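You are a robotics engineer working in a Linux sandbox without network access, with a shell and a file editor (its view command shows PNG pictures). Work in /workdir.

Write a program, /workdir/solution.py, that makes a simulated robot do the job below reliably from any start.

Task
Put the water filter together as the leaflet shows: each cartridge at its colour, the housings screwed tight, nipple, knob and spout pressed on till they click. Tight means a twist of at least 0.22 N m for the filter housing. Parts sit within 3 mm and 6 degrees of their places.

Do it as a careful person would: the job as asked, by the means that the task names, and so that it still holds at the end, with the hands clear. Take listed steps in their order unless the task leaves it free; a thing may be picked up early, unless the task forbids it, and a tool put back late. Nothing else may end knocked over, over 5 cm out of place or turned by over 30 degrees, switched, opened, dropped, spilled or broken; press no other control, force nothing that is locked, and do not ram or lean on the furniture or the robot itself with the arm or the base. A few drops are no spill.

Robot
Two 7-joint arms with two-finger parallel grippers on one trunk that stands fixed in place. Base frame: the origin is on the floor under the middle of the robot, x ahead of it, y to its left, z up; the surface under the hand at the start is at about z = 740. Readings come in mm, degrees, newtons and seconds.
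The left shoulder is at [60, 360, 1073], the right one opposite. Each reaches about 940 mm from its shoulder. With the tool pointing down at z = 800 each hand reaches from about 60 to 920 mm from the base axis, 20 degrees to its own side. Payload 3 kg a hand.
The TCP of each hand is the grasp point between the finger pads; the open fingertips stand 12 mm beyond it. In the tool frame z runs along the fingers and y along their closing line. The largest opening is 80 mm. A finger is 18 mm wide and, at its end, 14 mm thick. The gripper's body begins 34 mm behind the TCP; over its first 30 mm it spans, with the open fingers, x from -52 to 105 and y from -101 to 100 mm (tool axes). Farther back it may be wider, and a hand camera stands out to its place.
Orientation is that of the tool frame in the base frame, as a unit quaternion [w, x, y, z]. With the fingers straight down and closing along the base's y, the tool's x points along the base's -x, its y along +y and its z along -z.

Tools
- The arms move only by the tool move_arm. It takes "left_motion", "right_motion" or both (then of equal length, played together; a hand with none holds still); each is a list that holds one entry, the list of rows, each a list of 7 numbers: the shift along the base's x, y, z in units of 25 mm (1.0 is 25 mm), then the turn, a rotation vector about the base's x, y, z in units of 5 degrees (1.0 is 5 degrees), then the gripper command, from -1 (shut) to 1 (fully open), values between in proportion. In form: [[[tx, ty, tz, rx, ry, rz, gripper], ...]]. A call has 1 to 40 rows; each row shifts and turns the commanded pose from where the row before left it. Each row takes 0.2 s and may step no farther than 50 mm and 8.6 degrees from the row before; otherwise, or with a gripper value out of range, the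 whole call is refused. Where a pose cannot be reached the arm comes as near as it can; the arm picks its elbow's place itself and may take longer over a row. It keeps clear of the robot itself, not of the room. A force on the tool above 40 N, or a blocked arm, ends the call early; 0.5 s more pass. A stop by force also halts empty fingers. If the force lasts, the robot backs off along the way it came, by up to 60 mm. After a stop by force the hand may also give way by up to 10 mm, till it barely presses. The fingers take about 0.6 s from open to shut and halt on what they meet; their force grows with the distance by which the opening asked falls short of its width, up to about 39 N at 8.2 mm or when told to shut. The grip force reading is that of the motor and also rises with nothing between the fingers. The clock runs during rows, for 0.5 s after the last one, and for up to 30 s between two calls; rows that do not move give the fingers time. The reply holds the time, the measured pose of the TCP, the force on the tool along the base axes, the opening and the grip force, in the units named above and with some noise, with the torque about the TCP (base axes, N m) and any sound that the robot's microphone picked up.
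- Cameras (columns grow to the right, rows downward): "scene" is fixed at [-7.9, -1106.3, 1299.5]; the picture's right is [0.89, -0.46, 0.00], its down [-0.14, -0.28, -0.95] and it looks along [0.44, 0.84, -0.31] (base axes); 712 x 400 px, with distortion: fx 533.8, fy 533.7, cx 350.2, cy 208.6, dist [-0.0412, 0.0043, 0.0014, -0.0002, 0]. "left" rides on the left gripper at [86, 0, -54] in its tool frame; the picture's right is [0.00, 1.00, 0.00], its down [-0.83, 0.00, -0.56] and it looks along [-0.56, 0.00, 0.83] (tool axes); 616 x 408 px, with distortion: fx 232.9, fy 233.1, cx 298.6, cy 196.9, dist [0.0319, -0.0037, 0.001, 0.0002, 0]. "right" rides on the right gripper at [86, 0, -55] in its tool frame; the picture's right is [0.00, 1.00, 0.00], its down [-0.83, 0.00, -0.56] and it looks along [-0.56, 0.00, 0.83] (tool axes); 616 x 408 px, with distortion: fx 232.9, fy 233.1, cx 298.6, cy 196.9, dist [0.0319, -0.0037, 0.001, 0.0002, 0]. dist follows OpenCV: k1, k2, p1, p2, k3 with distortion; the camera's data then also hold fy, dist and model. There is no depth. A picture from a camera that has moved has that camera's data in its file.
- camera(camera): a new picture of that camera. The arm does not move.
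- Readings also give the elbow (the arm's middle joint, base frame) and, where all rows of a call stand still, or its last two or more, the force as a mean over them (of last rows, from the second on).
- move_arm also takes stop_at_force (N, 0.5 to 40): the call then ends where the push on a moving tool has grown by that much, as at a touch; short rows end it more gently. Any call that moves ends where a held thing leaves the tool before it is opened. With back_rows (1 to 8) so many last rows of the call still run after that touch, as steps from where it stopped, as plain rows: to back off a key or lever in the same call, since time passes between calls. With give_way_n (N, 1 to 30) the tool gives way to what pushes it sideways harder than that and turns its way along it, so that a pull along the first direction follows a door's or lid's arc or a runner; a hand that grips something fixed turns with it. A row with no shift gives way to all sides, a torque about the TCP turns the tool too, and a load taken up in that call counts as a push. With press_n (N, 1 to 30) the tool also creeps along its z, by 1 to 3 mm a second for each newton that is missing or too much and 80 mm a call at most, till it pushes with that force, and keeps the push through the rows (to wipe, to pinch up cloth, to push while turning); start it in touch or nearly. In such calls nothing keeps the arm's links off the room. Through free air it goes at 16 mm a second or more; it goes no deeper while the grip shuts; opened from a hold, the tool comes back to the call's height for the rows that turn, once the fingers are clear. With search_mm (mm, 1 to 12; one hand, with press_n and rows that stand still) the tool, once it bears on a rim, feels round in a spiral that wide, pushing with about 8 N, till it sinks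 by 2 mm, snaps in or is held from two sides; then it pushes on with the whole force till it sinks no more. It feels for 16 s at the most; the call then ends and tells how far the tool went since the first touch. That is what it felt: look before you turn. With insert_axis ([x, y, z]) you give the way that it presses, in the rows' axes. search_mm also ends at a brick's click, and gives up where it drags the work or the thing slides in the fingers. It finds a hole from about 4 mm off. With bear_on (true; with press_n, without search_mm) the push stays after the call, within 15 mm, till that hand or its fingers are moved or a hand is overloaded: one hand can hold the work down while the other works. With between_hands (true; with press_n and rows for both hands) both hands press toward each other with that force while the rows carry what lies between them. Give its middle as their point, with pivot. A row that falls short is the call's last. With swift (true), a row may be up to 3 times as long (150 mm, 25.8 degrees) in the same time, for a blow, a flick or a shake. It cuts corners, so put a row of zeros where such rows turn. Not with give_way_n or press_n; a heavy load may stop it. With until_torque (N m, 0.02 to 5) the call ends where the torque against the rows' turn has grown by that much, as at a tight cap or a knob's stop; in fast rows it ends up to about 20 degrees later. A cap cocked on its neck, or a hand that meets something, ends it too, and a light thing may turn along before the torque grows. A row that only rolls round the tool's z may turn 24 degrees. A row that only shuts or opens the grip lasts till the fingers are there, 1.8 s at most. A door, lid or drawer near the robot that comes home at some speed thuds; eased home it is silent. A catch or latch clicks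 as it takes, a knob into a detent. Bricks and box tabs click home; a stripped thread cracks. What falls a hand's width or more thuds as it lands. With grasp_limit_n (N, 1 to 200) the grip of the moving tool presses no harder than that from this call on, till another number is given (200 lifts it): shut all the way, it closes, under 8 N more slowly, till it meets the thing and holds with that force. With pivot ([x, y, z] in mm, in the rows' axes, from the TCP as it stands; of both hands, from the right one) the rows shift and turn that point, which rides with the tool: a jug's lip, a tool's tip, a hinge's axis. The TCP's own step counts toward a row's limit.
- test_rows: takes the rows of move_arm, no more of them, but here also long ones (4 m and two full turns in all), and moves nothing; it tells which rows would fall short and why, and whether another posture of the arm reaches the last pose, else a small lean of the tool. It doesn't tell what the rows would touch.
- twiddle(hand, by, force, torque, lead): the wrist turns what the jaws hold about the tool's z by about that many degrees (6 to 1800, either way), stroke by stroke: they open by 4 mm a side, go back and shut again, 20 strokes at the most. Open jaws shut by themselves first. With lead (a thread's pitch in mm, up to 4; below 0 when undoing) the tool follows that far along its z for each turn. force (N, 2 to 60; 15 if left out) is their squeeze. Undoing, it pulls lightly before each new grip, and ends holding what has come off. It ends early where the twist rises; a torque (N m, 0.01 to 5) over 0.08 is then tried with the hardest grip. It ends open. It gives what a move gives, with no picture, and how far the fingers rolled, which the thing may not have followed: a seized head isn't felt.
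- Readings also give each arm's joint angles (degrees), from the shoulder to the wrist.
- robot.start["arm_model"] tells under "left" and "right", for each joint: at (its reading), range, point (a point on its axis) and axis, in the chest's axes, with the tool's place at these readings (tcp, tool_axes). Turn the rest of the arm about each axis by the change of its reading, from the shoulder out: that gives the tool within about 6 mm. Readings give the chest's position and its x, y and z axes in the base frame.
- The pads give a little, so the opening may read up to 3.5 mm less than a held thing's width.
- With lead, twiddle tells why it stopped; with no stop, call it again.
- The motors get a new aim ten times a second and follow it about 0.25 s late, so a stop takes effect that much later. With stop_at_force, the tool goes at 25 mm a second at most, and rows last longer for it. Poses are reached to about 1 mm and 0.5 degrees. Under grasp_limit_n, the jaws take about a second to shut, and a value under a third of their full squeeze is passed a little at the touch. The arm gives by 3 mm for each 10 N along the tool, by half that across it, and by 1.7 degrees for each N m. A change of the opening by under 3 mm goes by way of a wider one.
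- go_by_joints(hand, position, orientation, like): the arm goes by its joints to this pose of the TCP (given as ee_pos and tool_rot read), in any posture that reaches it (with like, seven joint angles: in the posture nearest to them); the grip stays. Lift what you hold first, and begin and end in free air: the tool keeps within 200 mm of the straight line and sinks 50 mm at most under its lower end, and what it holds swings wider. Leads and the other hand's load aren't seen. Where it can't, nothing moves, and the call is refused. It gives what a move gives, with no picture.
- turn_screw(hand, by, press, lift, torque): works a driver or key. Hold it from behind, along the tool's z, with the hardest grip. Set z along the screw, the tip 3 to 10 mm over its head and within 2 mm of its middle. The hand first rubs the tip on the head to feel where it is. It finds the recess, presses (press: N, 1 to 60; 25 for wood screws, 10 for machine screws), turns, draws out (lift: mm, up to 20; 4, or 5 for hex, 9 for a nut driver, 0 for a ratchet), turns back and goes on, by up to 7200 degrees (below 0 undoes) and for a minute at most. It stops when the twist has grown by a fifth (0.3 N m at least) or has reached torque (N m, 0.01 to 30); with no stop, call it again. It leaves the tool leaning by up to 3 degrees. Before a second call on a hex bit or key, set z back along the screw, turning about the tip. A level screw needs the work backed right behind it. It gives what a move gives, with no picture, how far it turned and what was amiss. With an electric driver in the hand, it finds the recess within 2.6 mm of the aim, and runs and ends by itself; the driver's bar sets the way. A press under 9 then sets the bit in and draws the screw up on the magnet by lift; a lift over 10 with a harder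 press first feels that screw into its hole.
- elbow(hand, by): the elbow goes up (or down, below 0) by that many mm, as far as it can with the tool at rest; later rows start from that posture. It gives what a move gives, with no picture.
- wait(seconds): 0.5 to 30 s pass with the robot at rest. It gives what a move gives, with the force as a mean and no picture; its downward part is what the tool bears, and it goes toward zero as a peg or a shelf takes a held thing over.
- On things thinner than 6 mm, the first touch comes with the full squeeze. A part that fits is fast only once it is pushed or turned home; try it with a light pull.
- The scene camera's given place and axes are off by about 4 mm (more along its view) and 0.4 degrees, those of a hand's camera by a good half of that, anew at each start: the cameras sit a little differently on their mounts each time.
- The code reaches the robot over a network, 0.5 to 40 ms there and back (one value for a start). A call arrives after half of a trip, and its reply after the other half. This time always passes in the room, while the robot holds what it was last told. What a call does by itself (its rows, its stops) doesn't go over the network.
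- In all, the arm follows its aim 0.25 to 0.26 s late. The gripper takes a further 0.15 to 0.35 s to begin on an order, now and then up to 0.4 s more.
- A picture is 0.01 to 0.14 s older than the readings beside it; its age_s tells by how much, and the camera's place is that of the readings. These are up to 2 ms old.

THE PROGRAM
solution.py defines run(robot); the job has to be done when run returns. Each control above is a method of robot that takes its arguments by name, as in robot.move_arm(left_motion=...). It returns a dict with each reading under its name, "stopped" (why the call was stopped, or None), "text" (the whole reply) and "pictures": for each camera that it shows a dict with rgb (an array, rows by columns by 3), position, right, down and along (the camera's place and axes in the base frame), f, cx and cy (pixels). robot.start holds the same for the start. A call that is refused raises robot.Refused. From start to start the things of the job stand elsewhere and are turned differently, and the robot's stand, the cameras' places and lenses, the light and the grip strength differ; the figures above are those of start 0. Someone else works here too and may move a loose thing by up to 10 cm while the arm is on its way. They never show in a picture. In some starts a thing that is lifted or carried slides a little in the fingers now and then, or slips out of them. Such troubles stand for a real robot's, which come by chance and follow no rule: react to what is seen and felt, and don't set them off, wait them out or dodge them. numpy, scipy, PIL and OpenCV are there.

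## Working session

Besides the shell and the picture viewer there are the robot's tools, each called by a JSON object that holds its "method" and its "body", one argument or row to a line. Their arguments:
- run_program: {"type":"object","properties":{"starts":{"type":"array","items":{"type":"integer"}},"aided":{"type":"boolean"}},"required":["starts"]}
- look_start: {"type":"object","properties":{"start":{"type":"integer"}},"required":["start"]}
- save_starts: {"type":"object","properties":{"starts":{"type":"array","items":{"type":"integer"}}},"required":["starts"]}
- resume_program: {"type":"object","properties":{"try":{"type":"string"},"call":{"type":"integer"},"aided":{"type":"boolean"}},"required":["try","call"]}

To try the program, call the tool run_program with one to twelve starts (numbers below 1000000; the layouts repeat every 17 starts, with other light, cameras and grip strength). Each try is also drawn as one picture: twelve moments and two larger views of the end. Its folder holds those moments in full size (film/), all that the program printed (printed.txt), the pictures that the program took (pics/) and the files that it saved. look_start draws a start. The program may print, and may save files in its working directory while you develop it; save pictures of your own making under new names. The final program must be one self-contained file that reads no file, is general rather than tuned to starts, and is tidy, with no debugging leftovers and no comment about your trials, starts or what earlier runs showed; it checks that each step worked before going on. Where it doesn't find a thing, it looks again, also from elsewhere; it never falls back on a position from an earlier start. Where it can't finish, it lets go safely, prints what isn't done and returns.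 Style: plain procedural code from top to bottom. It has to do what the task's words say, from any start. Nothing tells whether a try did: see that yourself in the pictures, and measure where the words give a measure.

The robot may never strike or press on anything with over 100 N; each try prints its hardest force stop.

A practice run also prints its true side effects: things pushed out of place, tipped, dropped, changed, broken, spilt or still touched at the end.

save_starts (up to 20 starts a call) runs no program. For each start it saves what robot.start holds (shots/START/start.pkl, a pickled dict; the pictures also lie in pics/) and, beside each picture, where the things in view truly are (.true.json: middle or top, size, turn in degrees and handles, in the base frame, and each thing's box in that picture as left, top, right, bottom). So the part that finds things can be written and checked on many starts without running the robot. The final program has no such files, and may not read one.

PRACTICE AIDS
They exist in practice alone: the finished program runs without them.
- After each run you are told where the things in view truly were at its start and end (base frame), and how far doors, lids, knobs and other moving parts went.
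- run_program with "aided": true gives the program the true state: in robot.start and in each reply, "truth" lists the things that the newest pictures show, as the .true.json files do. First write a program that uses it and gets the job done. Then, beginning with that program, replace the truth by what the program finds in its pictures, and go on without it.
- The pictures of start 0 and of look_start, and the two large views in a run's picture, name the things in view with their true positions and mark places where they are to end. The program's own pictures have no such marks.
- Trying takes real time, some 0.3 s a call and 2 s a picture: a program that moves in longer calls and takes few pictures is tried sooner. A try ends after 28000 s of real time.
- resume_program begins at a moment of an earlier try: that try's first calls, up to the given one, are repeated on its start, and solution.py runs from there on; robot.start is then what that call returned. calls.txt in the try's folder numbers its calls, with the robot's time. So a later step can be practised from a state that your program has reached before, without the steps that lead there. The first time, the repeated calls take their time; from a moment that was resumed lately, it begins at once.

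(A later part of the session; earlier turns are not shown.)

```bash
cd /workdir && cat ctx.sh; W=220 ./ctx.sh 022_start67 "ring is not in the fingers" 16 3 2
```

```text
#!/bin/bash
# ctx.sh run pattern before after
grep -v "^    #" runs/$1/log.txt | grep -m${5:-1} "$2" -B$3 -A$4 | awk '/pic [0-9]/{printf "[%s]",$3; next}{print}' | cut -c1-${W:-330}
[14][15][16]SURVEY 0 real123  spo [674 -245 748] t1 0.63 | rin [614 387 758] t0 0.82 | rin [618 564 756] t0 0.80 | rin [616 475 757] t0 0.80 | hou [755 -261 748] t0 0.74 | hou [765 -76 748] t0 0.73 | hou [763 -167 748] t
CARRY #26 real124 ring left c2.8 h10 [614 387 769] lean0 yaw-88 -> [600 50 783] lean0 yaw-88 ('ring', 87.0, 25.0, 32.0)
[17] close ring [614.1 389.0 758.2] t0.0 m0.85 s1.0 sure0.68 err[-0.9 1.0 2.8] truetilt0 yaw-91.0 moved [-0.3 1.6 0.0]
[18] inhand shift[-0.0 -0.0 -0.0] turn[1.0 -0.8 -0.0] m0.57 err[-0.6 0.7 0.6] truetilt3 yaw-91.0
 base base [681.7 88.6 740.4] t0.0 m0.74 s0.7 sure0.53 err[-0.3 -1.4 0.4] truetilt0 yaw-171.0 h-171.0
[19] base base [681.6 88.5 740.2] t0.0 m0.82 s0.7 sure0.61 err[-0.4 -1.5 0.2] truetilt0 yaw-171.0 h-171.0
 onseat ring [599.5 50.2 772.2] t0.1 m0.73 s0.6 sure0.39 err[0.5 0.2 0.8] truetilt0 yaw-90.0 off [-0.0 0.1 -0.0]
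CARRY #44 real148 ring left c3.3 h10 [618 564 766] lean0 yaw-26 -> [685 64 783] lean0 yaw-25 ('ring', 0.0, 25.0, 32.0)
[20] close ring [617.9 564.0 756.0] t0.0 m0.66 s1.0 sure0.53 err[-0.1 -0.0 0.5] truetilt0 yaw-91.0 moved [0.3 -0.2 0.1]
PRINT Looking again: the ring is not in the fingers | last fit ceramic [682.3 479.1 741.0] t0.3 m0.77 s0.5 sure0.53 err[1.2 -0.7 -6.8] truetilt0 yaw-84.0
[21][22][23][24][25][26][27][28]SURVEY 1 real195  rin [617 563 757] t0 0.79 | hou [765 -76 748] t0 0.71 | hou [755 -261 748] t0 0.70 | hou [763 -167 748] t0 0.67 | sed [674 294 740] t0 0.74 | nip [626 -58 748] t0 0.79 | 
CARRY #66 real195 ring left c3.3 h10 [617 563 767] lean0 yaw-25 -> [772 78 783] lean0 yaw-34 ('ring', -87.0, 25.0, 32.0)
[29] close ring [617.6 564.1 756.7] t0.0 m0.72 s1.0 sure0.58 err[0.6 0.1 1.3] truetilt0 yaw-91.0 moved [0.2 0.7 0.1]
PRINT Looking again: the ring is not in the fingers | last fit ring [617.6 564.1 756.7] t0.0 m0.72 s1.0 sure0.79 err[0.6 0.1 1.3] truetilt0 yaw-91.0
[30][31][32]
```

```bash
cd /workdir && cat src/d_plan.py
```

```text
# ---------------------------------------------------------------- planning
# A tool pose is (place, axes). A hold is a tool pose in the frame of the part that it grips.

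UPPER_ARM, FOREARM, FULL_STRETCH = 326.6, 392.8, 712.0
SPINS = np.arange(0, 360, 10)
NO_PLAN = dict(cost=np.inf)
SLACK = 16

# For each part: its width between the pads, the squeeze, the heights on its axis at which it may be
# gripped, and the largest slant between its axis and the fingers with which it is put in place.
GRIPS = {
    'ring': dict(width=55, squeeze=25, heights=[10.5], slant=0),
    'housing': dict(width=54, squeeze=200, heights=[117, 63, 11], slant=0),
    'nipple': dict(width=22, squeeze=200, heights=[17], slant=45),
    'knob': dict(width=28, squeeze=200, heights=[15], slant=45),
    'spout': dict(width=11, squeeze=200, heights=[151, 95, 60, 130], slant=45),
}
GRIPS.update({name: dict(width=35, squeeze=200, heights=[86, 52], slant=45) for name in CARTRIDGES})
shoulders = {}
# The tool poses at which something went wrong, so that others are tried.
mishaps = {hand: [] for hand in HANDS}


def balls(boxes, radius):
    """The centres of balls that fill boxes."""
    return np.vstack([lattice(*(np.linspace(a + radius, b - radius, 1 + int(np.ceil((b - a - 2 * radius) / radius / 1.5)))
                                for a, b in zip(low, high))) for low, high in boxes])


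FINGER_BALLS, BODY_BALLS = balls(FINGER, 4), balls(BODY, 12)


def posture(hand, place, axes):
    """For tool poses, with the elbow up: the wrist's middle, its hinge, the forearm's direction, and the
    angles by which the wrist is bent and twisted."""
    fingers = axes[..., 2]
    out = unit((place - 207 * fingers - shoulders[hand]) * vec(1, 1, 0))
    for _ in range(3):
        wrist = place - 207 * fingers - 88 * out
        span = wrist - shoulders[hand]
        ahead = unit(span * vec(1, 1, 0))
        cosine = (norm(span) ** 2 + FOREARM ** 2 - UPPER_ARM ** 2) / (2 * norm(span) * FOREARM)
        dip = (np.arccos(np.clip(cosine, -1, 1)) - np.arcsin(unit(span)[..., 2]) + np.radians(12))[..., None]
        forearm = ahead * np.cos(dip) - UP * np.sin(dip)
        hinge = np.cross(forearm, fingers)
        hinge = unit(hinge * np.sign(np.sum(hinge * np.cross(UP, ahead), -1) + 0.3 * norm(hinge))[..., None]
                     + 0.1 * np.cross(UP, ahead))
        out = unit(np.cross(fingers, hinge))
    bend = np.degrees(np.arctan2(np.sum(forearm * out, -1), np.sum(forearm * fingers, -1)))
    twist = np.degrees(np.arctan2(-np.sum(axes[..., 1] * out, -1), -np.sum(axes[..., 0] * out, -1)))
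    return wrist, hinge, forearm, bend, wrapped(twist + 45 * SIDES[hand])


def hand_balls(hand, place, axes, openings):
    """The hand and the wrist at many tool poses as groups of balls: their centres and their radius with a margin."""
    fingers = np.vstack([side for opening in openings for side in both_fingers(FINGER_BALLS, opening)])
    groups = [(local @ axes.transpose(0, 2, 1) + place[:, None], radius)
              for local, radius in ((FLANGE, 56), (BODY_BALLS, 18), (fingers, 4))]
    wrist, hinge, forearm, _, _ = posture(hand, place, axes)
    links = [wrist + k * hinge for k in (-75, 0, 75)] + [wrist + k * hinge - 90 * forearm for k in (-50, 50)]
    return [(np.stack(links, 1), 75)] + groups


def pose_costs(hand, place, axes, openings, others, part=None, lift=60):
    """How awkward each tool pose is, coming straight down to it: infinite if out of reach or touching something."""
    cost = (norm(swing(-UP, axes[..., 2])) / 30) ** 2 + 8 * axes[:, 2, 1] ** 2
    cost += (np.maximum(45 - axes[:, 2] @ CAMERA_PLACE, 0) / 14) ** 2
    for failed_place, failed_axes in mishaps[hand]:
        cost += 3 * (norm(place - failed_place) < 15) * (np.einsum('hij,ij->h', axes, failed_axes) > 2.8)
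    cost[(axes[:, 2, 2] > -0.2) | (place[:, 1] * SIDES[hand] < -420)] = np.inf
    for height in (0, lift):
        wrist, _, _, bend, twist = posture(hand, place + height * UP, axes)
        stretch = norm(wrist - shoulders[hand])
        cost += (np.maximum(stretch - 680, 0) / 30) ** 2 + (np.maximum(24 - bend, 0) / 8) ** 2 + (twist / 150) ** 4
        cost[(stretch > FULL_STRETCH) | (stretch < 260) | (bend < 0) | (bend > 150) | (abs(twist) > 150)] = np.inf
    alive = np.flatnonzero(np.isfinite(cost))
    for batch in np.array_split(alive, 1 + len(alive) // 500) if len(alive) else ():
        cost[batch] += crowding(hand, place[batch], axes[batch], openings, others, part)
    return cost


def crowding(hand, place, axes, openings, others, part):
    """How close the hand comes to things on its way down to each pose: infinite if it touches one.

    It arrives wide open. Only a spout overhangs, so the rest matters at the two ends of the last stretch alone.
    """
    low, high = hand_balls(hand, place, axes, openings), hand_balls(hand, place, axes, (openings[-1], 80))
    free = np.all([centres[..., 2].min(1) - radius > TABLE + 0.5 for centres, radius in low], 0)
    cost = np.zeros(len(place))
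    for other in sorted(others, key=lambda other: other['kind'] == 'spout'):
        room = np.full(len(place), 24.0)
        for height in (0, 25, 55, 85, 115, 145) if other['kind'] == 'spout' else (0, 55):
            sunk = dict(other, pos=other['pos'] - height * UP)
            room[free] = np.minimum(room[free], room_around(low if height < 50 else high, [sunk], 24, free))
            free &= room > 0.5
        cost += 3 * (1 - room / 24) ** 2 * (other['kind'] != 'board')
    for height in () if part is None else (0,) if 'in_socket' in part else (0, 25, 55):
        slim = [(centres, max(radius - 4, 1.5)) for centres, radius in low]
        free[free] = room_around(slim, [dict(part, pos=part['pos'] - height * UP)], 1, free) > 0
    return np.where(free, cost, np.inf)


def room_around(groups, items, limit, rows=slice(None)):
    """For rows of balls, how far the nearest of them stays from the things, up to a limit."""
    return np.min([gap(centres[rows], items, limit + radius).min(1) - radius for centres, radius in groups], 0)


def styles_of(kind):
    """The ways to grip a part: slant of the fingers to its axis, height on it, and how far the pads stay back."""
    slants = [0] if kind == 'ring' else range(-135, 136, 15)
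    backs = {'ring': (0, 2.5), 'spout': (0, 3, 6, 8.5)}.get(kind, (0, 2.5, 6))
    return [(slant, height, back) for slant in slants for height in GRIPS[kind]['heights'] for back in backs
            if height == GRIPS[kind]['heights'][0] or abs(slant) >= 60]


def hold_of(style, spin):
    slant, height, back = style
    axes = turn(np.multiply.outer(spin, UP)) @ turn((0, slant, 0)) @ DOWN
    return height * UP - back * axes[..., 2], axes


def tool_pose(part, hold):
    return hold[0] @ part['rot'].T + part['pos'], part['rot'] @ hold[1]


def hold_costs(hand, part, others):
    """How awkward it is to grip a part or to let go of it, for each style and each spin round its axis."""
    kind, grip, on_seat = part['kind'], GRIPS[part['kind']], 'seat' in part
    styles = styles_of(kind)
    slant, height, back = np.array(styles).T[..., None]
    costs = back / 5 + (height != grip['heights'][0]) + (slant != 0) * (1.0 if on_seat else 0.2) + np.zeros(len(SPINS))
    costs += np.where(on_seat & (abs(slant) > grip['slant']), np.inf, 0)
    if kind == 'spout':
        askew = abs(SPINS % 180 - 90)
        at_bend = np.where(askew <= 30, (askew / 15) ** 2 + 6 * (abs(SPINS - 90) < 15), np.inf)
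        costs += np.where(height == grip['heights'][0], at_bend, 0)
    if kind == 'ring' and on_seat:
        part = dict(part, pos=part['pos'] + 2.5 * UP)
    place, axes = (np.array(column) for column in zip(*(tool_pose(part, hold_of(style, SPINS)) for style in styles)))
    allowed = np.isfinite(costs)
    costs[allowed] += pose_costs(hand, place[allowed], axes[allowed], (grip['width'], grip['width'] + SLACK), others, part,
                                 135 if kind == 'housing' and on_seat else 60)
    return costs


def squared_up(part):
    """The same round part, with its y axis level, so that the fingers can close level across it."""
    if part['kind'] == 'spout':
        return part
    return dict(part, rot=turn(heading(part['rot'][:, 2]) * UP) @ turn((0, tilt_of(part), 0)))


def station(part, others, lean=0):
    """A pose of a part with the costs of taking it from there and of leaving it there, perhaps leaning."""
    part = squared_up(part)
    take = {hand: hold_costs(hand, part, others) for hand in HANDS}
    if not lean:
        return dict(part=part, take=take, left_as=part, leave=take)
    leaning = rested(part['kind'], middle_of(part), part['rot'] @ turn((0, lean, 0)), others)
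    return dict(part=part, take=take, left_as=leaning, leave={hand: hold_costs(hand, leaning, others) for hand in HANDS})


def rested(kind, spot, rot, others):
    """A part that rests with its middle over a spot."""
    pos = spot - rot[:, 2] * height_of(kind) / 2
    pos[2] = level_at(spot, others) - underside(kind, rot)
    return thing(kind, pos, rot)


def carry_plan(source, target):
    """The cheapest way for one hand to take a part from one station to another."""
    kind, plans = source['part']['kind'], []
    for hand in HANDS:
        spin_apart = abs(wrapped(SPINS[:, None] - SPINS + heading(source['part']['rot'][:, 1])
                                 - heading(target['left_as']['rot'][:, 1])))
        turning = np.where(SPINS[:, None] == SPINS, 0, np.inf) if kind == 'spout' else spin_apart / 300
        total = source['take'][hand][:, :, None] + target['leave'][hand][:, None, :] + turning
        style, first, last = np.unravel_index(total.argmin(), total.shape)
        goal = dict(target['left_as'], rot=target['left_as']['rot'] @ turn((SPINS[last] - SPINS[first]) * UP))
        stays = norm((goal['pos'] - source['part']['pos'])[:2]) < 5
        plans.append(dict(cost=total.min() + stays * (-10 if 'seat' in goal else 3), hand=hand, part=source['part'], goal=goal,
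                          hold=hold_of(styles_of(kind)[style], SPINS[first]), opening=GRIPS[kind]['width'] + SLACK))
    return min(plans, key=cost_of)


def cost_of(plan):
    return plan['cost']


def free_spots(others, radius, count):
    """Level places on or between the boards with room round them, the roomiest first and well apart."""
    corners = [corners_of(item)[:, :2] for item in others if item['kind'] in ('base', 'board')]
    hull = cv2.convexHull(np.vstack(corners).astype(np.float32))
    spots = lattice(np.arange(380, 860, 15), np.arange(-600, 601, 15), [0])
    inside = np.array([cv2.pointPolygonTest(hull, (x, y), True) for x, y, _ in spots])
    spots[:, 2] = level_at(spots, others)
    level = (level_at(spots[:, None] + circle(radius + 8, 0, 12), others) == spots[:, 2:]).all(1)
    room = gap(spots + 12 * UP, [item for item in others if item['kind'] != 'board'], 150)
    merit = np.where(level & (inside > radius + 15) & (room > radius + 14), room + np.minimum(inside, 80), -np.inf)
    merit -= abs(spots[:, 1]) / 4
    chosen = []
    while len(chosen) < count and np.isfinite(merit.max()):
        chosen.append(spots[merit.argmax()])
        merit[norm(spots - chosen[-1]) < 70] = -np.inf
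    return chosen


def sources_of(part, others):
    """The stations from which a loose part can be taken. A cartridge is alike at both ends."""
    if part['kind'] in CARTRIDGES and tilt_of(part) > 40:
        return [station(part, others), station(reversed_part(part), others)]
    return [station(part, others)]


def stopovers(kind, others, lying):
    """Stations at which a part can be set down to be gripped anew. The spout can only stand in its socket."""
    lean = 20 if kind in ('knob', 'nipple') else 0
    if kind == 'spout' and not lying:
        stops = [station(thing(kind, point_of(socket, *SOCKET), turn(yaw * UP)), others)
                 for socket in others if socket['kind'] == 'socket' for yaw in range(0, 360, 30)]
        return [dict(stop, left_as=part, leave={hand: hold_costs(hand, part, others) for hand in HANDS})
                for stop in stops for part in [dict(stop['part'], in_socket=True)]]
    if not lying:
        return [station(rested(kind, spot, turn(yaw * UP) @ turn((0, 0.01, 0)), others), others, tilt)
                for k, spot in enumerate(free_spots(others, GRIPS[kind]['width'] / 2, 12))
                for yaw, tilt in [(0, 0)] + [(yaw, lean) for yaw in range(0, 360, 90) if lean and k < 3]]
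    return [station(rested(kind, spot, turn(yaw * UP) @ turn((0, 90, 0)) @ turn(spin * UP), others), others, lean)
            for spot in free_spots(others, height_of(kind) / 2 + 5, 3) if kind != 'ring'
            for yaw in range(0, 360, 45) for spin in ((0, 180) if kind == 'spout' else (0,))]


def roundabout_plan(sources, targets, others):
    """The first leg of the cheapest way to a seat on which the part is set down once or twice."""
    kind, stops, plan = sources[0]['part']['kind'], [], NO_PLAN
    for lying in (False, True):
        stops += stopovers(kind, others, lying)
        onward = [min(carry_plan(stop, target)['cost'] for target in targets) for stop in stops]
        for _ in range(2):
            for source in sources:
                for stop, rest in zip(stops, onward):
                    leg = carry_plan(source, stop)
                    plan = min(plan, dict(leg, cost=leg['cost'] + rest + 6), key=cost_of)
            if np.isfinite(plan['cost']):
                return plan
            onward = [min([own] + [carry_plan(stop, then)['cost'] + rest + 6 for then, rest in zip(stops, onward)
                                   if np.isfinite(rest)]) for stop, own in zip(stops, onward)]
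    return plan


def pinches(part, others, slack):
    """For each hand and each piece of a part, the cheapest way to pinch it with the fingers so much wider than it."""
    leans = np.vstack([np.zeros(3), circle(17, 0, 6)[:-1], circle(34, 0, 10)[:-1]])
    ways = (turn(leans)[:, None] @ turn(np.outer(range(0, 360, 15), UP)) @ DOWN).reshape(-1, 3, 3)
    plans = []
    for middle, frame, half, _, _ in SHAPES[part['kind']]['solids'][::3 if part['kind'] == 'ring' else 1]:
        count, opening = 1 + int(half[2] / 12), min(2 * half[0] + slack, 80)
        along, back, way = lattice(np.linspace(-1, 1, count) * half[2] * (1 - 1 / count), (0, 4, 8), range(len(ways))).T
        core, axes = (middle + np.outer(along, frame[:, 2])) @ part['rot'].T + part['pos'], ways[way.astype(int)]
        place = core - back[:, None] * axes[..., 2]
        unsafe = back / 2 + norm(core - middle_of(part)) / 30 + 25 * (axes[..., 1] @ part['rot'] @ frame[:, 2]) ** 2
        for hand in HANDS:
            cost = pose_costs(hand, place, axes, (opening - 9, opening), others, part) + unsafe
            best = cost.argmin()
            plans.append(dict(cost=cost[best], hand=hand, part=part, loose=part, opening=opening, anyhow=True,
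                              hold=((place[best] - part['pos']) @ part['rot'], part['rot'].T @ axes[best])))
    return sorted((plan for plan in plans if np.isfinite(plan['cost'])), key=cost_of)


def rescue_plan(part, others):
    """A plan to pinch a part anyhow, where no proper grip will do, and to let it down in the open."""
    spots = free_spots(others, 50, 4)
    for slack in (10, 22, 38):
        for plan in pinches(part, others, slack):
            for spot in spots:
                goals = [rested(part['kind'], spot, turn(yaw * UP) @ part['rot'], others) for yaw in range(0, 360, 45)]
                place, axes = (np.array(column) for column in zip(*(tool_pose(goal, plan['hold']) for goal in goals)))
                cost = pose_costs(plan['hand'], place + 10 * UP, axes, (plan['opening'],), others)
                if np.isfinite(cost.min()):
                    return dict(plan, goal=goals[cost.argmin()])
    return None


def blocks(item, seat):
    """Whether a loose part is in the way of a part that comes down on a seat."""
    return gap(skin_of(item) - np.arange(0, 130, 4)[:, None, None] * UP, [seat], 3).min() < 2


def plan_step(seats, things):
    """The next carry toward filling one of the seats, or None. A part that is in the way is moved aside."""
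    def without(item):
        return [other for other in things if other is not item]

    def best_plan(part, others, direct):
        sources = sources_of(part, others)
        targets = [station(seat, others) for seat in seats if seat['kind'] == part['kind']
                   and not any(blocks(item, seat) for item in loose if item is not part)]
        if direct or not targets or not any(np.isfinite(cost).any() for source in sources for cost in source['take'].values()):
            plan = min((carry_plan(source, target) for source in sources for target in targets), key=cost_of, default=NO_PLAN)
        else:
            plan = roundabout_plan(sources, targets, others)
        by_base = gap(skin_of(part), [item for item in things if item['kind'] == 'base'], 30).min() < 20
        return dict(plan, loose=part, cost=plan['cost'] - 15 * by_base)

    loose = [item for item in things if item['kind'] in GRIPS and 'seat' not in item]
    wanted = [part for part in loose if any(seat['kind'] == part['kind'] for seat in seats)]
    plan = NO_PLAN
    for direct in (True, False):
        for part in wanted:
            if direct or plan['cost'] > 22:
                plan = min(plan, best_plan(part, without(part), direct), key=cost_of)
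    if np.isfinite(plan['cost']):
        return plan
    busy = wanted + [seat for seat in seats if any(part['kind'] == seat['kind'] for part in wanted)]
    distances = [min((norm(middle_of(item) - middle_of(other)) for other in busy if other is not item), default=np.inf)
                 for item in loose]
    for k in np.argsort(distances):
        others = without(loose[k])
        stops = [stop for stop in stopovers(loose[k]['kind'], others, False)
                 if min(norm(middle_of(stop['part']) - middle_of(item)) for item in busy) > max(150, distances[k] + 40)
                 ] if distances[k] < 190 else []
        plan = min((carry_plan(source, stop) for source in sources_of(loose[k], others) for stop in stops), key=cost_of, default=NO_PLAN)
        if np.isfinite(plan['cost']):
            return dict(plan, loose=loose[k])
    stuck = [item for item in loose if any(blocks(item, seat) for seat in seats)] or wanted
    return next(filter(None, (rescue_plan(part, without(part)) for part in stuck)), None)


def steer(hand, pose):
    """A tool pose as six numbers that can be blended: its place, its lean, and its yaw within the wrist's range."""
    place, axes = pose
    lean = swing(-UP, axes[:, 2])
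    expected = heading(place - shoulders[hand]) + posture(hand, place, axes)[4] - 45 * SIDES[hand]
    return np.r_[place, lean[:2], expected + wrapped(heading(turn(-lean) @ -axes[:, 0]) - expected)]


def blend(hand, poses, stride=45.0, least=1):
    """The places and axes, in steps that fit into a row each, of a way through some tool poses."""
    marks = [steer(hand, pose) for pose in poses]
    way = [marks[0]]
    for a, b in zip(marks, marks[1:]):
        count = int(np.ceil(max(least, norm((b - a)[:3]) / stride, (norm((b - a)[3:5]) + abs(b - a)[5]) / 8.4)))
        way += list(np.linspace(a, b, count + 1)[1:])
    way = np.array(way)
    return way[:, :3], turn(way[:, 3:] * vec(1, 1, 0)) @ turn(way[:, 3:] * UP) @ DOWN


def route(hand, start, end, things, load=None):
    """Tool poses that lead up, across and down, no higher than it takes to clear everything."""
    def raised(pose, height):
        place = vec(*pose[0][:2], max(height, pose[0][2]))
        excess = norm(posture(hand, place, pose[1])[0] - shoulders[hand]) - FULL_STRETCH
        return place - max(excess, 0) * 1.1 * unit((place - shoulders[hand]) * vec(1, 1, 0)), pose[1]

    for height in np.arange(min(start[0][2], end[0][2], 1100), 1161, 20):
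        poses = [raised(start, height), raised(end, height)]
        places, axes = blend(hand, poses, 20)
        groups = hand_balls(hand, places, axes, (20, 80))
        if load is not None:
            groups.append((load @ axes.transpose(0, 2, 1) + places[:, None], 4))
        lowest = min(centres[..., 2].min() - radius for centres, radius in groups)
        if lowest > TABLE + 20 and room_around(groups, things, 20).min() > 15:
            break
    return poses + [end]
```

```bash
cd /workdir && grep -n "" runs/022_start67/log.txt | sed -n '/CARRY #44 /,/CARRY #1[0-9][0-9] /p' | grep -v "pic [0-9]" | cut -c1-260 | head -90
```

```text
52:CARRY #44 real148 ring left c3.3 h10 [618 564 766] lean0 yaw-26 -> [685 64 783] lean0 yaw-25 ('ring', 0.0, 25.0, 32.0)
53:    #45 t95 l 18  p[615.5 565.4 826.4] F[-0 0 1] o79.9 j[-5 30 -15 118 13 34 -56] e1307 
55: close ring [617.9 564.0 756.0] t0.0 m0.66 s1.0 sure0.53 err[-0.1 -0.0 0.5] truetilt0 yaw-91.0 moved [0.3 -0.2 0.1]
56:    #47 t96 l 2  p[617.8 564.0 816.3] F[0 0 1] o71.5 j[-6 31 -14 117 14 33 -56] e1301 
57:    #48 t99 l 10 stop_=6 p[618.0 564.4 772.5] F[-0 -0 0] o71.5 j[-7 37 -12 115 16 29 -57] e1275 
58:    #49 t100 l 2  p[619.1 563.3 766.0] F[0 0 -0] o71.5 j[-7 38 -12 115 16 28 -57] e1269 
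59:    #50 t100 l 1  p[618.1 563.8 766.0] F[0 0 -0] o71.5 j[-7 38 -12 115 16 28 -57] e1273 
60:    #51 t101 l 1 grasp=25 p[618.5 563.5 766.0] F[0 -0 0] o65.6 j[-7 38 -12 115 15 28 -57] e1273 
61:PRINT Looking again: the ring is not in the fingers | last fit ceramic [682.3 479.1 741.0] t0.3 m0.77 s0.5 sure0.53 err[1.2 -0.7 -6.8] truetilt0 yaw-84.0
62:    #52 t102 l 1 grasp=200 p[618.5 563.5 766.0] F[1 0 -0] o79.7 j[-7 38 -12 115 15 28 -57] e1273 
63:    #53 t105 l 11 stop_=15 p[618.3 563.5 815.4] F[-1 1 1] o79.7 j[-6 32 -14 117 13 33 -55] e1300 
64:    #54 t109 l 14  p[403.3 640.7 1121.0] F[0 0 -0] o79.7 j[-9 -23 -27 132 -10 68 -30] e1391 
65:    #55 t111 l 10  p[482.9 571.0 1049.6] F[0 0 -0] o79.7 j[-3 2 -20 117 -9 83 -20] e1387 
68:    #58 t113 l 6  p[668.6 575.8 1038.3] F[-0 0 -0] o79.7 j[-6 28 -16 83 3 83 -22] e1314 
71:    #61 t116 l 8  p[670.8 265.8 1033.6] F[-1 0 -1] o79.7 j[13 22 -6 91 4 80 6] e1334 
74:    #64 t117 l 6  p[485.6 264.7 1055.6] F[-0 0 1] o79.7 j[15 -4 -4 123 4 84 10] e1393 
77:SURVEY 1 real195  rin [617 563 757] t0 0.79 | hou [765 -76 748] t0 0.71 | hou [755 -261 748] t0 0.70 | hou [763 -167 748] t0 0.67 | sed [674 294 740] t0 0.74 | nip [626 -58 748] t0 0.79 | spo [674 -245 749] t1 0.63 | rin [616 475 757] t0 0.78 | cer [683 479
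78:CARRY #66 real195 ring left c3.3 h10 [617 563 767] lean0 yaw-25 -> [772 78 783] lean0 yaw-34 ('ring', -87.0, 25.0, 32.0)
79:    #67 t146 r 8  p[396.8 -640.6 1119.6] F[-0 -0 -0] o80.1 j[-23 -22 -15 133 -6 68 -35] e1396 
80:    #68 t149 l 14  p[619.3 563.9 829.2] F[1 0 0] o79.7 j[-7 30 -13 117 11 34 -52] e1306 
82: close ring [617.6 564.1 756.7] t0.0 m0.72 s1.0 sure0.58 err[0.6 0.1 1.3] truetilt0 yaw-91.0 moved [0.2 0.7 0.1]
83:    #70 t151 l 2  p[616.7 564.3 817.2] F[0 0 1] o70.9 j[-8 31 -12 117 12 33 -53] e1305 
84:    #71 t153 l 10 stop_=6 p[615.9 565.5 771.7] F[-0 -0 0] o70.9 j[-10 37 -10 116 13 29 -54] e1279 
85:    #72 t154 l 2  p[617.4 564.3 767.4] F[0 -1 -1] o70.9 j[-9 37 -10 116 13 28 -54] e1276 
86:    #73 t155 l 1 grasp=25 p[617.4 564.2 767.4] F[-0 0 1] o65.7 j[-9 37 -10 116 13 28 -54] e1276 
87:PRINT Looking again: the ring is not in the fingers | last fit ring [617.6 564.1 756.7] t0.0 m0.72 s1.0 sure0.79 err[0.6 0.1 1.3] truetilt0 yaw-91.0
88:    #74 t156 l 1 grasp=200 p[617.4 564.2 767.4] F[0 0 -0] o79.6 j[-9 37 -10 116 13 28 -54] e1276 
89:    #75 t159 l 11 stop_=15 p[618.5 563.4 816.5] F[0 0 0] o79.6 j[-8 31 -12 117 11 32 -52] e1301 
90:    #76 t162 l 14  p[399.3 638.5 1121.3] F[-0 0 -1] o79.6 j[-15 -22 -22 133 -8 69 -32] e1396 
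91:    #77 t166 l 14  p[549.2 406.5 1053.7] F[-0 0 0] o79.6 j[-1 6 -4 111 -2 87 -4] e1380 
94:    #80 t168 l 6  p[735.8 404.7 1038.2] F[-0 -0 0] o79.6 j[-2 35 -3 71 1 88 -4] e1284 
97:    #83 t170 l 8  p[739.0 89.9 1030.8] F[0 0 -0] o79.6 j[19 54 4 40 2 100 21] e1192 
100:    #86 t172 l 6  p[548.7 101.0 1059.2] F[0 0 -0] o79.6 j[18 15 7 98 8 89 23] e1358 
103:SURVEY 1 real236  rin [616 476 756] t0 0.76 | rin [617 564 756] t0 0.76 | hou [755 -261 748] t0 0.75 | hou [765 -76 748] t0 0.74 | hou [763 -167 748] t0 0.68 | cer [681 480 748] t0 0.77 | car [716 598 748] t0 0.71 | sed [674 295 740] t0 0.72 | nip [625 -58
104:CARRY #88 real236 ring left c6.5 h13 [617 564 769] lean0 yaw-24 -> [772 77 786] lean0 yaw-61 ('ring', -87.0, 25.0, 32.0)
105:    #89 t187 r 12  p[404.3 -638.5 1119.4] F[-1 0 -0] o80.1 j[-32 -20 -6 133 -2 67 -38] e1396 
106:    #90 t191 l 17  p[616.2 562.2 827.4] F[-1 0 -1] o79.6 j[-12 29 -8 118 7 34 -48] e1308 
108: close ring [617.8 563.9 756.2] t0.0 m0.70 s1.0 sure0.56 err[-0.2 -0.1 0.8] truetilt0 yaw-91.0 moved [0.3 -0.3 0.1]
109:    #92 t192 l 2  p[617.9 564.5 819.6] F[-0 -0 -1] o70.7 j[-13 30 -7 117 7 33 -48] e1304 
110:    #93 t195 l 10 stop_=6 p[618.7 566.2 772.8] F[1 -0 -0] o70.7 j[-14 36 -6 115 8 29 -49] e1281 
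111:    #94 t196 l 2  p[618.8 563.4 769.7] F[-0 -0 0] o70.7 j[-13 37 -6 116 8 28 -49] e1276 
112:    #95 t196 l 1  p[618.0 563.9 769.4] F[1 0 1] o70.7 j[-14 37 -6 116 8 28 -49] e1276 
113:    #96 t198 l 1 grasp=25 p[618.0 564.0 769.5] F[0 0 -0] o55.8 j[-14 37 -6 116 8 28 -49] e1275 
114:    #97 t200 l 9 stop_=10 p[617.1 563.7 802.5] F[-1 0 -0] o55.8 j[-13 32 -7 117 7 31 -49] e1296 
115:    #98 t205 l 20  p[774.0 80.5 818.9] F[1 -0 -0] o55.8 j[17 59 7 65 -7 57 -37] e1167 
117: inhand shift[0.2 -0.0 -0.0] turn[0.2 -0.7 0.0] m0.63 err[-0.1 -0.4 0.5] truetilt0 yaw-129.0
118: base base [682.0 88.6 740.5] t0.0 m0.75 s0.6 sure0.47 err[0.0 -1.4 0.5] truetilt0 yaw-171.0 h-171.0
119:    #100 t206 l 3  p[770.4 76.0 805.8] F[-1 0 -0] o55.4 j[18 60 6 64 -8 56 -36] e1156 
120:    #101 t207 l 1  p[770.4 76.2 805.7] F[-1 0 -1] o55.4 j[18 60 6 64 -8 56 -36] e1156 
121:    #102 t208 l 1  p[771.2 75.7 805.6] F[-0 -0 0] o55.4 j[18 60 6 64 -8 56 -36] e1159 
122:    #103 t209 l 1  p[772.0 76.4 806.5] F[-0 -0 1] o55.4 j[18 60 6 64 -8 57 -36] e1159 
123:    #104 t209 l 1  p[771.9 76.3 806.5] F[-0 -1 -0] o55.4 j[18 60 6 64 -8 57 -36] e1159 
124:    #105 t210 l 1  p[771.9 76.3 806.4] F[1 1 -0] o55.4 j[18 60 6 64 -8 57 -36] e1159 
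125:    #106 t211 l 1  p[771.9 76.3 806.5] F[0 0 -0] o55.4 j[18 60 6 64 -8 57 -36] e1159 
126:    #107 t216 l 27 stop_=7 p[772.4 78.0 785.4] F[0 0 0] o55.8 j[18 62 6 63 -8 55 -36] e1145 stopped in row 25 (left hand): touch
127:    #108 t217 l 2  p[772.0 77.1 786.5] F[-0 0 0] o55.8 j[18 62 6 63 -8 55 -36] e1148 
128:    #109 t218 l 1 grasp=200 p[772.0 77.1 786.5] F[-0 0 0] o70.7 j[18 62 6 63 -8 55 -36] e1148 
129:    #110 t220 l 7  p[771.4 77.1 842.7] F[0 1 -0] o70.7 j[17 56 7 66 -7 59 -36] e1183 
131: base base [681.9 88.3 740.5] t0.0 m0.85 s0.6 sure0.60 err[-0.1 -1.7 0.5] truetilt0 yaw-171.0 h-171.0
132: onseat ring [771.8 77.5 772.4] t0.3 m0.71 s0.6 sure0.38 err[-0.3 -0.5 1.0] truetilt0 yaw-129.0 off [0.0 0.3 -0.0]
133:CARRY #111 real269 ceramic cartridge left c0.0 h86 [681 480 834] lean0 yaw-46 -> [815 315 826] lean0 yaw-50 
```

```bash
cd /workdir && cat dbg.py
```

```text
# ======== development wrapper
import pickle as _pk, time as _time, traceback as _tb
_L = open('log.txt', 'w', buffering=1)
_D = dict(n=0, pic=0, truth=None, t0=_time.time())
_KIND = {'filter base':'base','sealing ring':'ring','filter housing':'housing','hose nipple':'nipple','flow knob':'knob','swivel spout':'spout','parts board':'board'}
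def _log(*a): print(*a, file=_L)
def _f(v, n=1): return '[' + ' '.join(f'{x:.{n}f}' for x in v) + ']'
def _true(item):
    T = [t for t in _D['truth'] or [] if _KIND.get(t['name'], t['name']) == item['kind']]
    if not T: return ''
    c = point_of(item, 0, -28 * (item['kind'] == 'spout'), height_of(item['kind']) / 2)
    t = min(T, key=lambda t: norm(c - t['centre']))
    return f" err{_f(c - t['centre'])} truetilt{t['tilt']} yaw{t['yaw']}"
def _it(i): return f"{i['kind'][:7]} {_f(i['pos'])} t{tilt_of(i):.1f} m{i.get('match',0):.2f} s{i.get('seen',0):.1f} sure{i.get('sure',0):.2f}" + _true(i)
class _Robot:
    def __init__(s, r): s.r = r; s.start = r.start; s.Refused = r.Refused
    def __getattr__(s, name):
        def call(**kw):
            drop = name == 'move_arm' and _D.pop('drop', False)
            if drop:
                key = 'left_motion' if 'left_motion' in kw else 'right_motion'; rows = kw[key][0]
                rows = rows[:max(3, min(len(rows) - 1, _RNG.randint(6, 17)))]
                for r in rows[-3:]: r[6] = (GRIPS[_D['plan']['part']['kind']]['width'] + 10) / 40 - 1
                kw[key] = [rows]
            rep = getattr(s.r, name)(**kw); _D['n'] += 1
            if drop: rep['stopped'] = 'TESTDROP ' + _D['plan']['part']['kind']
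            if name == 'camera':
                h = kw['camera']; _D['pic'] += 1; _D['truth'] = rep.get('truth')
                p = dict(rep['pictures'][h], truth=rep.get('truth'), hand=h, read={k: v for k, v in readings.items() if k not in ('pictures', 'truth')},
                         things=things, cameras=cameras, plan=_D.get('plan'), filled=filled)
                p['rgb'] = cv2.imencode('.png', np.asarray(p['rgb']))[1]
                _pk.dump(p, open(f"p{_D['pic']:03d}.pkl", 'wb')); _log(f"  #{_D['n']} pic {_D['pic']} {h}")
                return rep
            h = kw.get('hand') or ('left' if 'left_motion' in kw else 'right')
            o = {k: v for k, v in kw.items() if 'motion' not in k and k not in ('hand', 'insert_axis')}
            ex = ' | '.join(l.split('; the commanded')[0].replace('the force on the tool changed by as much as was asked', 'touch') for l in rep['text'].split('\n') if not l.startswith(('left_', 'right_', 'time', 'chest', 'left joints', 'right joints', 'stops so far')))
            _log(f"    #{_D['n']} t{rep.get('time',0):.0f} {h[0]} {name if name != 'move_arm' else len(kw[h + '_motion'][0])} {' '.join(f'{k[:5]}={v}' for k, v in o.items())} p{_f(rep[h+'_ee_pos'])} F{_f(rep[h+'_wrist_force'],0)} o{rep[h+'_opening']} j{_f(rep[h+'_joint angles'],0)} e{rep[h+'_elbow'][2]:.0f} {ex}" if h + '_ee_pos' in rep else f"    #{_D['n']} {name} {rep['text']}")
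            return rep
        return call
def _wrap(name, after=None, before=None):
    old = globals()[name]
    def new(*a, **k):
        if before: before(*a, **k)
        r = old(*a, **k)
        if after: after(r, *a, **k)
        return r
    globals()[name] = new
def _st(h, pose):
    s = steer(h, pose); return f"{_f(s[:3],0)} lean{np.hypot(*s[3:5]):.0f} yaw{s[5]:.0f}"
def _carry(robot, p):
    _D['plan'] = p; _D['fresh'] = True; _D['hold'] = p['hold']
    _pk.dump(dict(things=things, filled=filled, cameras=cameras, openings=openings), open(f"state{_D['n']}.pkl", 'wb'))
    _log(f"CARRY #{_D['n']} real{_time.time()-_D['t0']:.0f} {p['part']['kind']} {p['hand']} c{p['cost']:.1f} h{p['hold'][0][2]:.0f} {_st(p['hand'], tool_pose(p['part'], p['hold']))} -> {_st(p['hand'], tool_pose(p['goal'], p['hold']))} {p['goal'].get('seat','')}")
def _grip(r, robot, p):
    h0, h1 = _D['hold'], p['hold']
    _log(f" inhand shift{_f((h0[0]-h1[0]) @ h0[1])} turn{_f(turn_of(h1[1].T @ h0[1]))} m{_D['best']:.2f}" + _true(held_part(p)))
def _fit(r, *a, **k): _D['fit'] = r; _D['best'] = max(_D.get('best', 0), r['match'])
_wrap('fit', _fit)
_wrap('carry', before=_carry)
_wrap('check_grip', _grip, lambda *a: _D.update(best=0))
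_wrap('follow_base', lambda r, *a: _log(' base', _it(of_kind('base')[0]), f"h{heading(of_kind('base')[0]['rot'][:,0]):.1f}"))
_wrap('look_closely', lambda r, robot, hand, part: _log(' close', _it(r[0]), 'moved', _f(middle_of(r[0]) - middle_of(part))))
_wrap('fit_on_seat', lambda r, seat, v: (len(v) == 1 or r['sure'] > .25) and _log(' onseat', _it(r), 'off', _f(r['pos'] - seated(seat, the_base())['pos'])))
_wrap('survey', lambda r, *a: _log('SURVEY', len(filled), f"real{_time.time()-_D['t0']:.0f}", ' '.join('MISSING ' + k for k, c in COUNTS.items() if len(of_kind(k)) < c), ' | '.join(f"{i['kind'][:3]} {_f(i['pos'],0)} t{tilt_of(i):.0f} {i.get('sure',0):.2f}" for i in things if 'seat' not in i and i['kind'] in GRIPS)))
_RNG = np.random.RandomState(0); _dropped = {}
def _travel(robot, hand, pose, load=None):
    if load is not None and _D.get('fresh'):
        _D['fresh'] = False; k = _D['plan']['part']['kind'].split()[-1]; p, most = _DROPS.get(k, (0, 0))
        if _dropped.get(k, 0) < most and _RNG.rand() < p: _dropped[k] = _dropped.get(k, 0) + 1; _D['drop'] = True
_wrap('travel', before=_travel)
_wrap('study', lambda r, robot, part: _log(' study', _it(part), _f(part['rot'][:, 2], 2)))
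_print = print
def print(*a, **k):
    _print(*a, **k)
    if not k: _print('PRINT', *a, '| last fit', _it(_D['fit']) if 'fit' in _D else '', file=_L)
_run = run
def _resume(r, robot):
    _RNG.seed(int(np.asarray(robot.start['pictures']['left']['rgb']).sum()) % 100000 if robot.start.get('pictures') and 'left' in robot.start['pictures'] else 1)
    if _STATE:
        s = _pk.loads(_STATE); things.extend(s['things']); filled.extend(s['filled']); cameras.update(s['cameras']); openings.update(s['openings'])
_wrap('begin', _resume)
_count = [0]; _DROPS = {}
def _limit(*a):
    _count[0] += 1
    if _count[0] > _MAXSURVEY: raise SystemError('too many surveys')
_wrap('survey', before=_limit)
def run(robot):
    try: _run(_Robot(robot))
    except Exception: _log(_tb.format_exc()); _print(_tb.format_exc()[-600:])
```

```bash
cd /workdir && cat src/a_shapes.py
```

```text
"""Puts the water filter together.

The hand cameras find every thing by fitting its outline to the pictures. Each part is then gripped,
stood upright or passed to the other hand if need be, and put in its place by sight and by feel.
Lengths are in mm and angles in degrees.
"""
import cv2
import numpy as np
from scipy.spatial.transform import Rotation

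# ---------------------------------------------------------------- geometry

TABLE = 740.0
UP = np.array([0.0, 0.0, 1.0])
DOWN = np.diag([-1.0, 1.0, -1.0])


def vec(*values):
    return np.array(values, float)


def norm(v):
    return np.sqrt(np.einsum('...i,...i->...', v, v))


def unit(v):
    return v / np.maximum(norm(v), 1e-9)[..., None]


def turn(vector):
    """The rotation matrix of a rotation vector."""
    return Rotation.from_rotvec(np.array(vector, float), degrees=True).as_matrix()


def turn_of(matrix):
    return Rotation.from_matrix(matrix).as_rotvec(degrees=True)


def swing(a, b):
    """The shortest rotation vector that takes the direction a to the direction b."""
    axis = np.cross(a, b + vec(1e-7, 2e-7, 0))
    return unit(axis) * np.degrees(np.arctan2(norm(axis), np.sum(a * b, -1)))[..., None]


def heading(v):
    return np.degrees(np.arctan2(v[..., 1], v[..., 0]))


def wrapped(angle):
    return (angle + 180) % 360 - 180


def circle(radius, z, count):
    angle = np.linspace(0, 2 * np.pi, count + 1)
    return np.stack([radius * np.cos(angle), radius * np.sin(angle), np.full(count + 1, float(z))], 1)


def lattice(xs, ys, zs):
    return np.stack(np.meshgrid(xs, ys, zs, indexing='ij'), -1).reshape(-1, 3).astype(float)


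# ---------------------------------------------------------------- the things' shapes
# A thing's own frame has its origin in the middle of its underside and z along its axis.
# Drums and wires are round bodies, blocks are boxes, lines are straight edges that can be seen,
# and spots are points with a known colour.

DECK = 32.0
BOARD = 8.0
SOCKET = (80.0, -36.0, BOARD)
BOSSES = [(-87.0, 25.0), (0.0, 25.0), (87.0, 25.0)]
PINS = {'nipple': (-105.0, -45.0, 4.8), 'knob': (45.0, -45.0, 3.8), 'spout': (108.0, -45.0, 5.8)}
CARTRIDGES = ['sediment cartridge', 'carbon cartridge', 'ceramic cartridge']
GOOSENECK = np.array([(0, 0, 33), (0, 0, 150), (0, -2, 160), (0, -7, 168), (0, -15, 173.5), (0, -25, 175.5),
                      (0, -48, 175.5), (0, -56, 172), (0, -60, 163), (0, -60, 148)], float)
SPOUT_CORE = np.vstack([np.outer(range(4, 150, 12), UP), GOOSENECK[2:-1], (GOOSENECK[1:-1] + GOOSENECK[2:]) / 2])
BEYOND_SPOUT = vec((0, 0, -7), (0, 0, -14), (0, 0, 190), (0, 0, 200), (0, 14, 175), (0, -74, 175), (0, -60, 138), (0, -60, 190))


def drum(low, high, radius, colour=None, bevel=0.5, x=0.0, y=0.0, glass=False):
    return dict(low=low, high=high, radius=radius, colour=colour, bevel=bevel, at=vec(x, y, 0), glass=glass)


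def polygon(corners):
    corners = np.array(corners, float)
    return list(zip(corners, np.roll(corners, -1, 0)))


def rectangle(x, y, z, half_x, half_y):
    return polygon([(x + i * half_x, y + j * half_y, z) for i, j in ((-1, -1), (1, -1), (1, 1), (-1, 1))])


def shape(spots=(), drums=(), wires=(), blocks=(), lines=()):
    """Gathers a shape, with points on its skin and its bodies as solids: (middle, axes, half sizes, round, glass)."""
    solids = [(d['at'] + UP * (d['low'] + d['high']) / 2, np.eye(3),
               vec(d['radius'], d['radius'], (d['high'] - d['low']) / 2), True, d['glass']) for d in drums]
    solids += [((a + b) / 2, turn(swing(UP, unit(b - a))), vec(radius, radius, norm(b - a) / 2 + 1), True, False)
               for path, radius, _ in wires for a, b in zip(path, path[1:])]
    solids += [(vec(*middle), turn((lean, 0, 0)), vec(*half), False, False) for middle, half, lean in blocks]
    bounds = [middle + sign * (norm(axes[:, :2]) * half[0] + abs(axes[:, 2]) * half[2] if is_round else abs(axes) @ half)
              for middle, axes, half, is_round, _ in solids for sign in (-1, 1)]
    skin = [middle + circle(half[0], z, 12) @ axes.T for middle, axes, half, _, _ in solids
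            for z in np.linspace(-half[2], half[2], 1 + int(half[2] / 5))] if drums or wires else lines
    low, high = np.min(bounds, 0), np.max(bounds, 0)
    return dict(spots=[(vec(*point), colour) for point, colour in spots], drums=drums, wires=wires, lines=lines,
                solids=solids, skin=np.vstack(skin), low=low, high=high, corners=lattice(*zip(low, high)))


SHAPES = {
    'base': shape(
        spots=[((x, y, DECK), 'sky') for x, y in ((0, -42), (-44, -8), (44, -8), (-50, -48), (76, -42))],
        drums=[drum(DECK - 1, DECK + 14, 22.4, 'white', 4, x, y) for x, y in BOSSES]
        + [drum(DECK + 13, DECK + 30, 5, None, 2.2, x, y) for x, y in BOSSES]
        + [drum(DECK - 0.5, DECK + 14, radius, None, 1.5, x, y) for x, y, radius in PINS.values()],
        blocks=[((0, 0, DECK / 2), (130, 62.5, DECK / 2), 0), ((0, 0, 3), (135, 67.5, 3), 0)],
        lines=[line for x, _ in BOSSES for line in rectangle(x, -14.6, DECK + 0.5, 20, 4.5)]),
    'board': shape(
        spots=[((x, y, BOARD), 'grey') for x in (0, -112, 112) for y in (-20, -132, 132)],
        blocks=[((0, 0, BOARD / 2), (130, 150, BOARD / 2), 0)],
        lines=rectangle(0, 0, BOARD, 130, 150)),
    'racks': shape(
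        drums=[drum(BOARD, 26, 4.5, None, 1, x, 40) for x in (-88, 0, 88)],
        blocks=[((x, -85, 12), (33, 15, 4), 0) for x in (-88, 0, 88)]),
    'socket': shape(drums=[drum(BOARD, 35, 14.5, None, 1.5, *SOCKET[:2])]),
    'leaflet': shape(
        spots=[((x, y, z), 'white') for x in (0, -204, 204) for y, z in ((-90, 10), (-20, 125))],
        blocks=[((0, 10.2, 117.4), (210, 30, 156), -31.5), ((0, 0, 3), (210, 97, 3), 0)],
        lines=polygon([(-210, -96, 2), (210, -96, 2), (210, 65, 265), (-210, 65, 265)])),
    'ring': shape(
        spots=[(point, 'red') for point in circle(25.3, 2.5, 7)[:-1]],
        wires=[(circle(25.4, 2.5, 24), 2.6, 'red')]),
    'sediment cartridge': shape(
        spots=[((10, 0, 96), 'bright')] + [((0, 0, z), 'white') for z in (17, 52, 70, 34)],
        drums=[drum(0, 104.5, 18, 'white', 0.6)]),
    'housing': shape(
        spots=[((0, 0, 110), 'blue')] + [(point, 'blue') for point in circle(23, 112, 3)[:-1]]
        + [(point, 'blue') for point in circle(25.5, 10, 5)[:-1]],
        drums=[drum(0, 21, 28.2, 'blue', 2.5), drum(21, 104, 25, glass=True), drum(103.5, 126, 27, 'blue', 4)]),
    'nipple': shape(
        spots=[((0, 0, z), 'yellow') for z in (14, 4, 24, 38)],
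        drums=[drum(0, 23, 10.8, 'yellow', 1.2), drum(24.5, 44.3, 5.4, 'yellow', 1.2)]),
    'knob': shape(
        spots=[((0, 0, 8), 'black')] + [(point, 'black') for point in circle(8, 8, 3)[:-1]],
        drums=[drum(0, 22, 14.2, 'black', 2.3)]),
    'spout': shape(
        spots=[(point, 'shiny') for point in GOOSENECK[[1, 0, 4, 6, 9]]] + [((0, 0, 90), 'shiny')],
        drums=[drum(0, 29.5, 11, None, 1)],
        wires=[(GOOSENECK, 5.45, None)]),
    'stem': shape(
        spots=[((0, 0, z), 'glinting') for z in (80, 10, 150, 45, 115)],
        drums=[drum(0, 29.5, 11, None, 1)],
        wires=[(GOOSENECK[:2], 5.45, None)]),
}
for name, tint in (('carbon cartridge', 'black'), ('ceramic cartridge', 'orange')):
    banded = [drum(0, 9, 18), drum(9, 95.5, 17.9, tint, 0), drum(95.5, 104.5, 18)]
    SHAPES[name] = shape(spots=[((0, 0, z), tint) for z in (88, 52, 17, 70, 34)], drums=banded)


def thing(kind, pos, rot):
    return dict(kind=kind, pos=np.array(pos, float), rot=np.array(rot, float))


def point_of(item, x, y, z):
    return item['pos'] + item['rot'] @ vec(x, y, z)


def height_of(kind):
    return SHAPES[kind]['high'][2]


def middle_of(item):
    return point_of(item, 0, 0, height_of(item['kind']) / 2)


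def skin_of(item):
    return SHAPES[item['kind']]['skin'] @ item['rot'].T + item['pos']


def corners_of(item):
    return SHAPES[item['kind']]['corners'] @ item['rot'].T + item['pos']


def tilt_of(item):
    return float(norm(swing(UP, item['rot'][:, 2])))


def reversed_part(part):
    """The part turned end for end in the same space."""
    return dict(part, pos=point_of(part, 0, 0, height_of(part['kind'])), rot=part['rot'] @ DOWN)


def gap(points, items, limit, glass=True):
    """The signed distance from each point to the nearest of the things, or the limit if that is less."""
    flat = points.reshape(-1, 3)
    nearest = np.full(len(flat), float(limit))
    for item in items:
        corners = corners_of(item)
        low, high = corners.min(0) - limit, corners.max(0) + limit
        close = np.flatnonzero(flat[:, 2] < high[2])
        for k in (1, 0):
            close = close[abs(flat[close, k] - (low[k] + high[k]) / 2) < (high[k] - low[k]) / 2]
        local = (flat[close] - item['pos']) @ item['rot']
        for middle, axes, half, is_round, see_through in SHAPES[item['kind']]['solids'] if len(close) else ():
            if see_through and not glass:
                continue
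            x, y, z = abs(axes.T @ (local - middle).T)
            out = np.array([np.sqrt(x * x + y * y), z] if is_round else [x, y, z]) - half[int(is_round):, None]
            distance = np.sqrt((np.maximum(out, 0) ** 2).sum(0)) + np.minimum(out.max(0), 0)
            nearest[close] = np.minimum(nearest[close], distance)
    return nearest.reshape(points.shape[:-1])


def underside(kind, rot):
    """How far a part's lowest point lies above its origin, for one or many orientations."""
    lows = []
    for middle, axes, half, _, _ in SHAPES[kind]['solids']:
        rise = np.clip(abs(rot[..., 2, :] @ axes[:, 2]), 0, 1)
        lows.append(rot[..., 2, :] @ middle - half[2] * rise - half[0] * np.sqrt(1 - rise ** 2))
    return np.min(lows, 0)


def outline(kind, eye, step):
    """The outline of a shape as seen from many places, all in the shape's own frame.

    Gives points about a step apart, their outward normals, their weights and the colours inside them.
    """
    form = SHAPES[kind]
    eye = eye[:, None]
    pieces = []

    def spaced(length, least=1):
        count = max(least, int(round(length / step)))
        return (np.arange(count) + 0.5) / count

    def add(points, tangent, outward, radius, length, colour):
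        normal = np.cross(tangent, unit(points - eye))
        weight = norm(normal) * np.minimum(length / step / points.shape[-2], 1.0)
        normal = unit(normal)
        normal *= outward if np.isscalar(outward) else np.sign(np.sum(normal * outward, -1))[..., None]
        pieces.append((points + radius * normal, normal, weight, [colour] * weight.shape[1]))

    for body in form['drums']:
        if body['glass']:
            continue
        bevel = body['bevel']
        radius, low, high = body['radius'] - bevel, body['low'] + bevel, body['high'] - bevel
        away = (eye - body['at']) * vec(1, 1, 0)
        front = unit(away)
        side = np.cross(UP, front)
        limb = np.arccos(np.minimum(body['radius'] / norm(away), 1.0))
        for sign, level in ((-1, low), (1, high)):
            radial = front * np.cos(limb)[..., None] + sign * side * np.sin(limb)[..., None]
            points = body['at'] + radius * radial + UP * (low + spaced(high - low)[:, None] * (high - low))
            add(points, UP, radial, bevel, (high - low) * (limb > 0), body['colour'])
            faces = sign * (eye[..., 2] - level) > 0
            span = np.where(faces, np.pi - limb, limb)
            angle = (np.pi * faces + span * (2 * spaced(np.pi * radius, 2) - 1))[..., None]
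            radial = front * np.cos(angle) + side * np.sin(angle)
            add(body['at'] + radius * radial + UP * level, np.cross(UP, radial), radial + sign * UP, bevel,
                2 * span * body['radius'], body['colour'])
    for path, radius, colour in form['wires']:
        run = np.r_[0, np.cumsum(norm(np.diff(path, axis=0)))]
        along = spaced(run[-1]) * run[-1]
        points = np.stack([np.interp(along, run, path[:, k]) for k in range(3)], 1)
        for sign in (-1, 1):
            add(points, unit(np.diff(path, axis=0))[np.searchsorted(run, along) - 1], sign, radius, run[-1], colour)
    for a, b in form['lines']:
        add(a + spaced(norm(b - a))[:, None] * (b - a), unit(b - a), 1, 0.0, norm(b - a), None)
    points, normals, weights = (np.concatenate([piece[k] for piece in pieces], 1) for k in range(3))
    return points, normals, weights, np.array([colour or '' for piece in pieces for colour in piece[3]])


# ---------------------------------------------------------------- the leaflet's steps
# A seat is a kind of part with its place on the base.

STEPS = [[('ring', x, y, DECK) for x, y in BOSSES],
         [(kind, x, y, DECK + 14) for kind, (x, y) in zip(CARTRIDGES, BOSSES)],
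         [('housing', x, y, DECK + 5) for x, y in BOSSES]] + [[(kind, x, y, DECK)] for kind, (x, y, _) in PINS.items()]
filled = []


def open_seats():
    """The seats that are still empty in the first step that isn't finished."""
    left = [[seat for seat in step if seat not in filled] for step in STEPS]
    return next((step for step in left if step), [])


def seated(seat, base):
    return dict(thing(seat[0], point_of(base, *seat[1:]), base['rot']), seat=seat)


# ---------------------------------------------------------------- the hand's shape, in the tool frame
# Boxes as (low corner, high corner). A finger's y is counted from its pad.

HANDS = ('left', 'right')
SIDES = {'left': 1, 'right': -1}
FINGER = [((-9, 0, -7), (9, 14.5, 12)), ((-9, 8, -15), (9, 21, -7)), ((-10, 11, -34), (10, 28, -15))]
PALM = ((-23, -102, -62), (23, 102, -34))
BODY = [PALM, ((-31, -102, -104), (31, 102, -62)), ((-52, -20, -84), (-20, 20, -40)),
        ((70, -24, -84), (110, 24, -43)), ((25, -22, -100), (80, 22, -72)), ((-30, -97, -150), (30, -40, -104))]
FLANGE = lattice([0], [0], (-135, -170, -205, -245, -285))
PAD_EDGES = [((9, 1, 8.5), (9, 7, 8.5)), ((9, 8.8, 6), (9, 9.15, -4)),
             ((9, 1.5, -6.25), (9, 7, -6.25)), ((-9, 1.5, -5.95), (-9, 7, -5.95))]
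CAMERA_PLACE = vec(86, 0, -55)
CAMERA_AXES = turn((0, 0, 90)) @ turn((-34.23, 0, 0))


def both_fingers(points, opening):
    points = np.array(points, float) + vec(0, opening / 2, 0)
    return points, points * vec(1, -1, 1)
```

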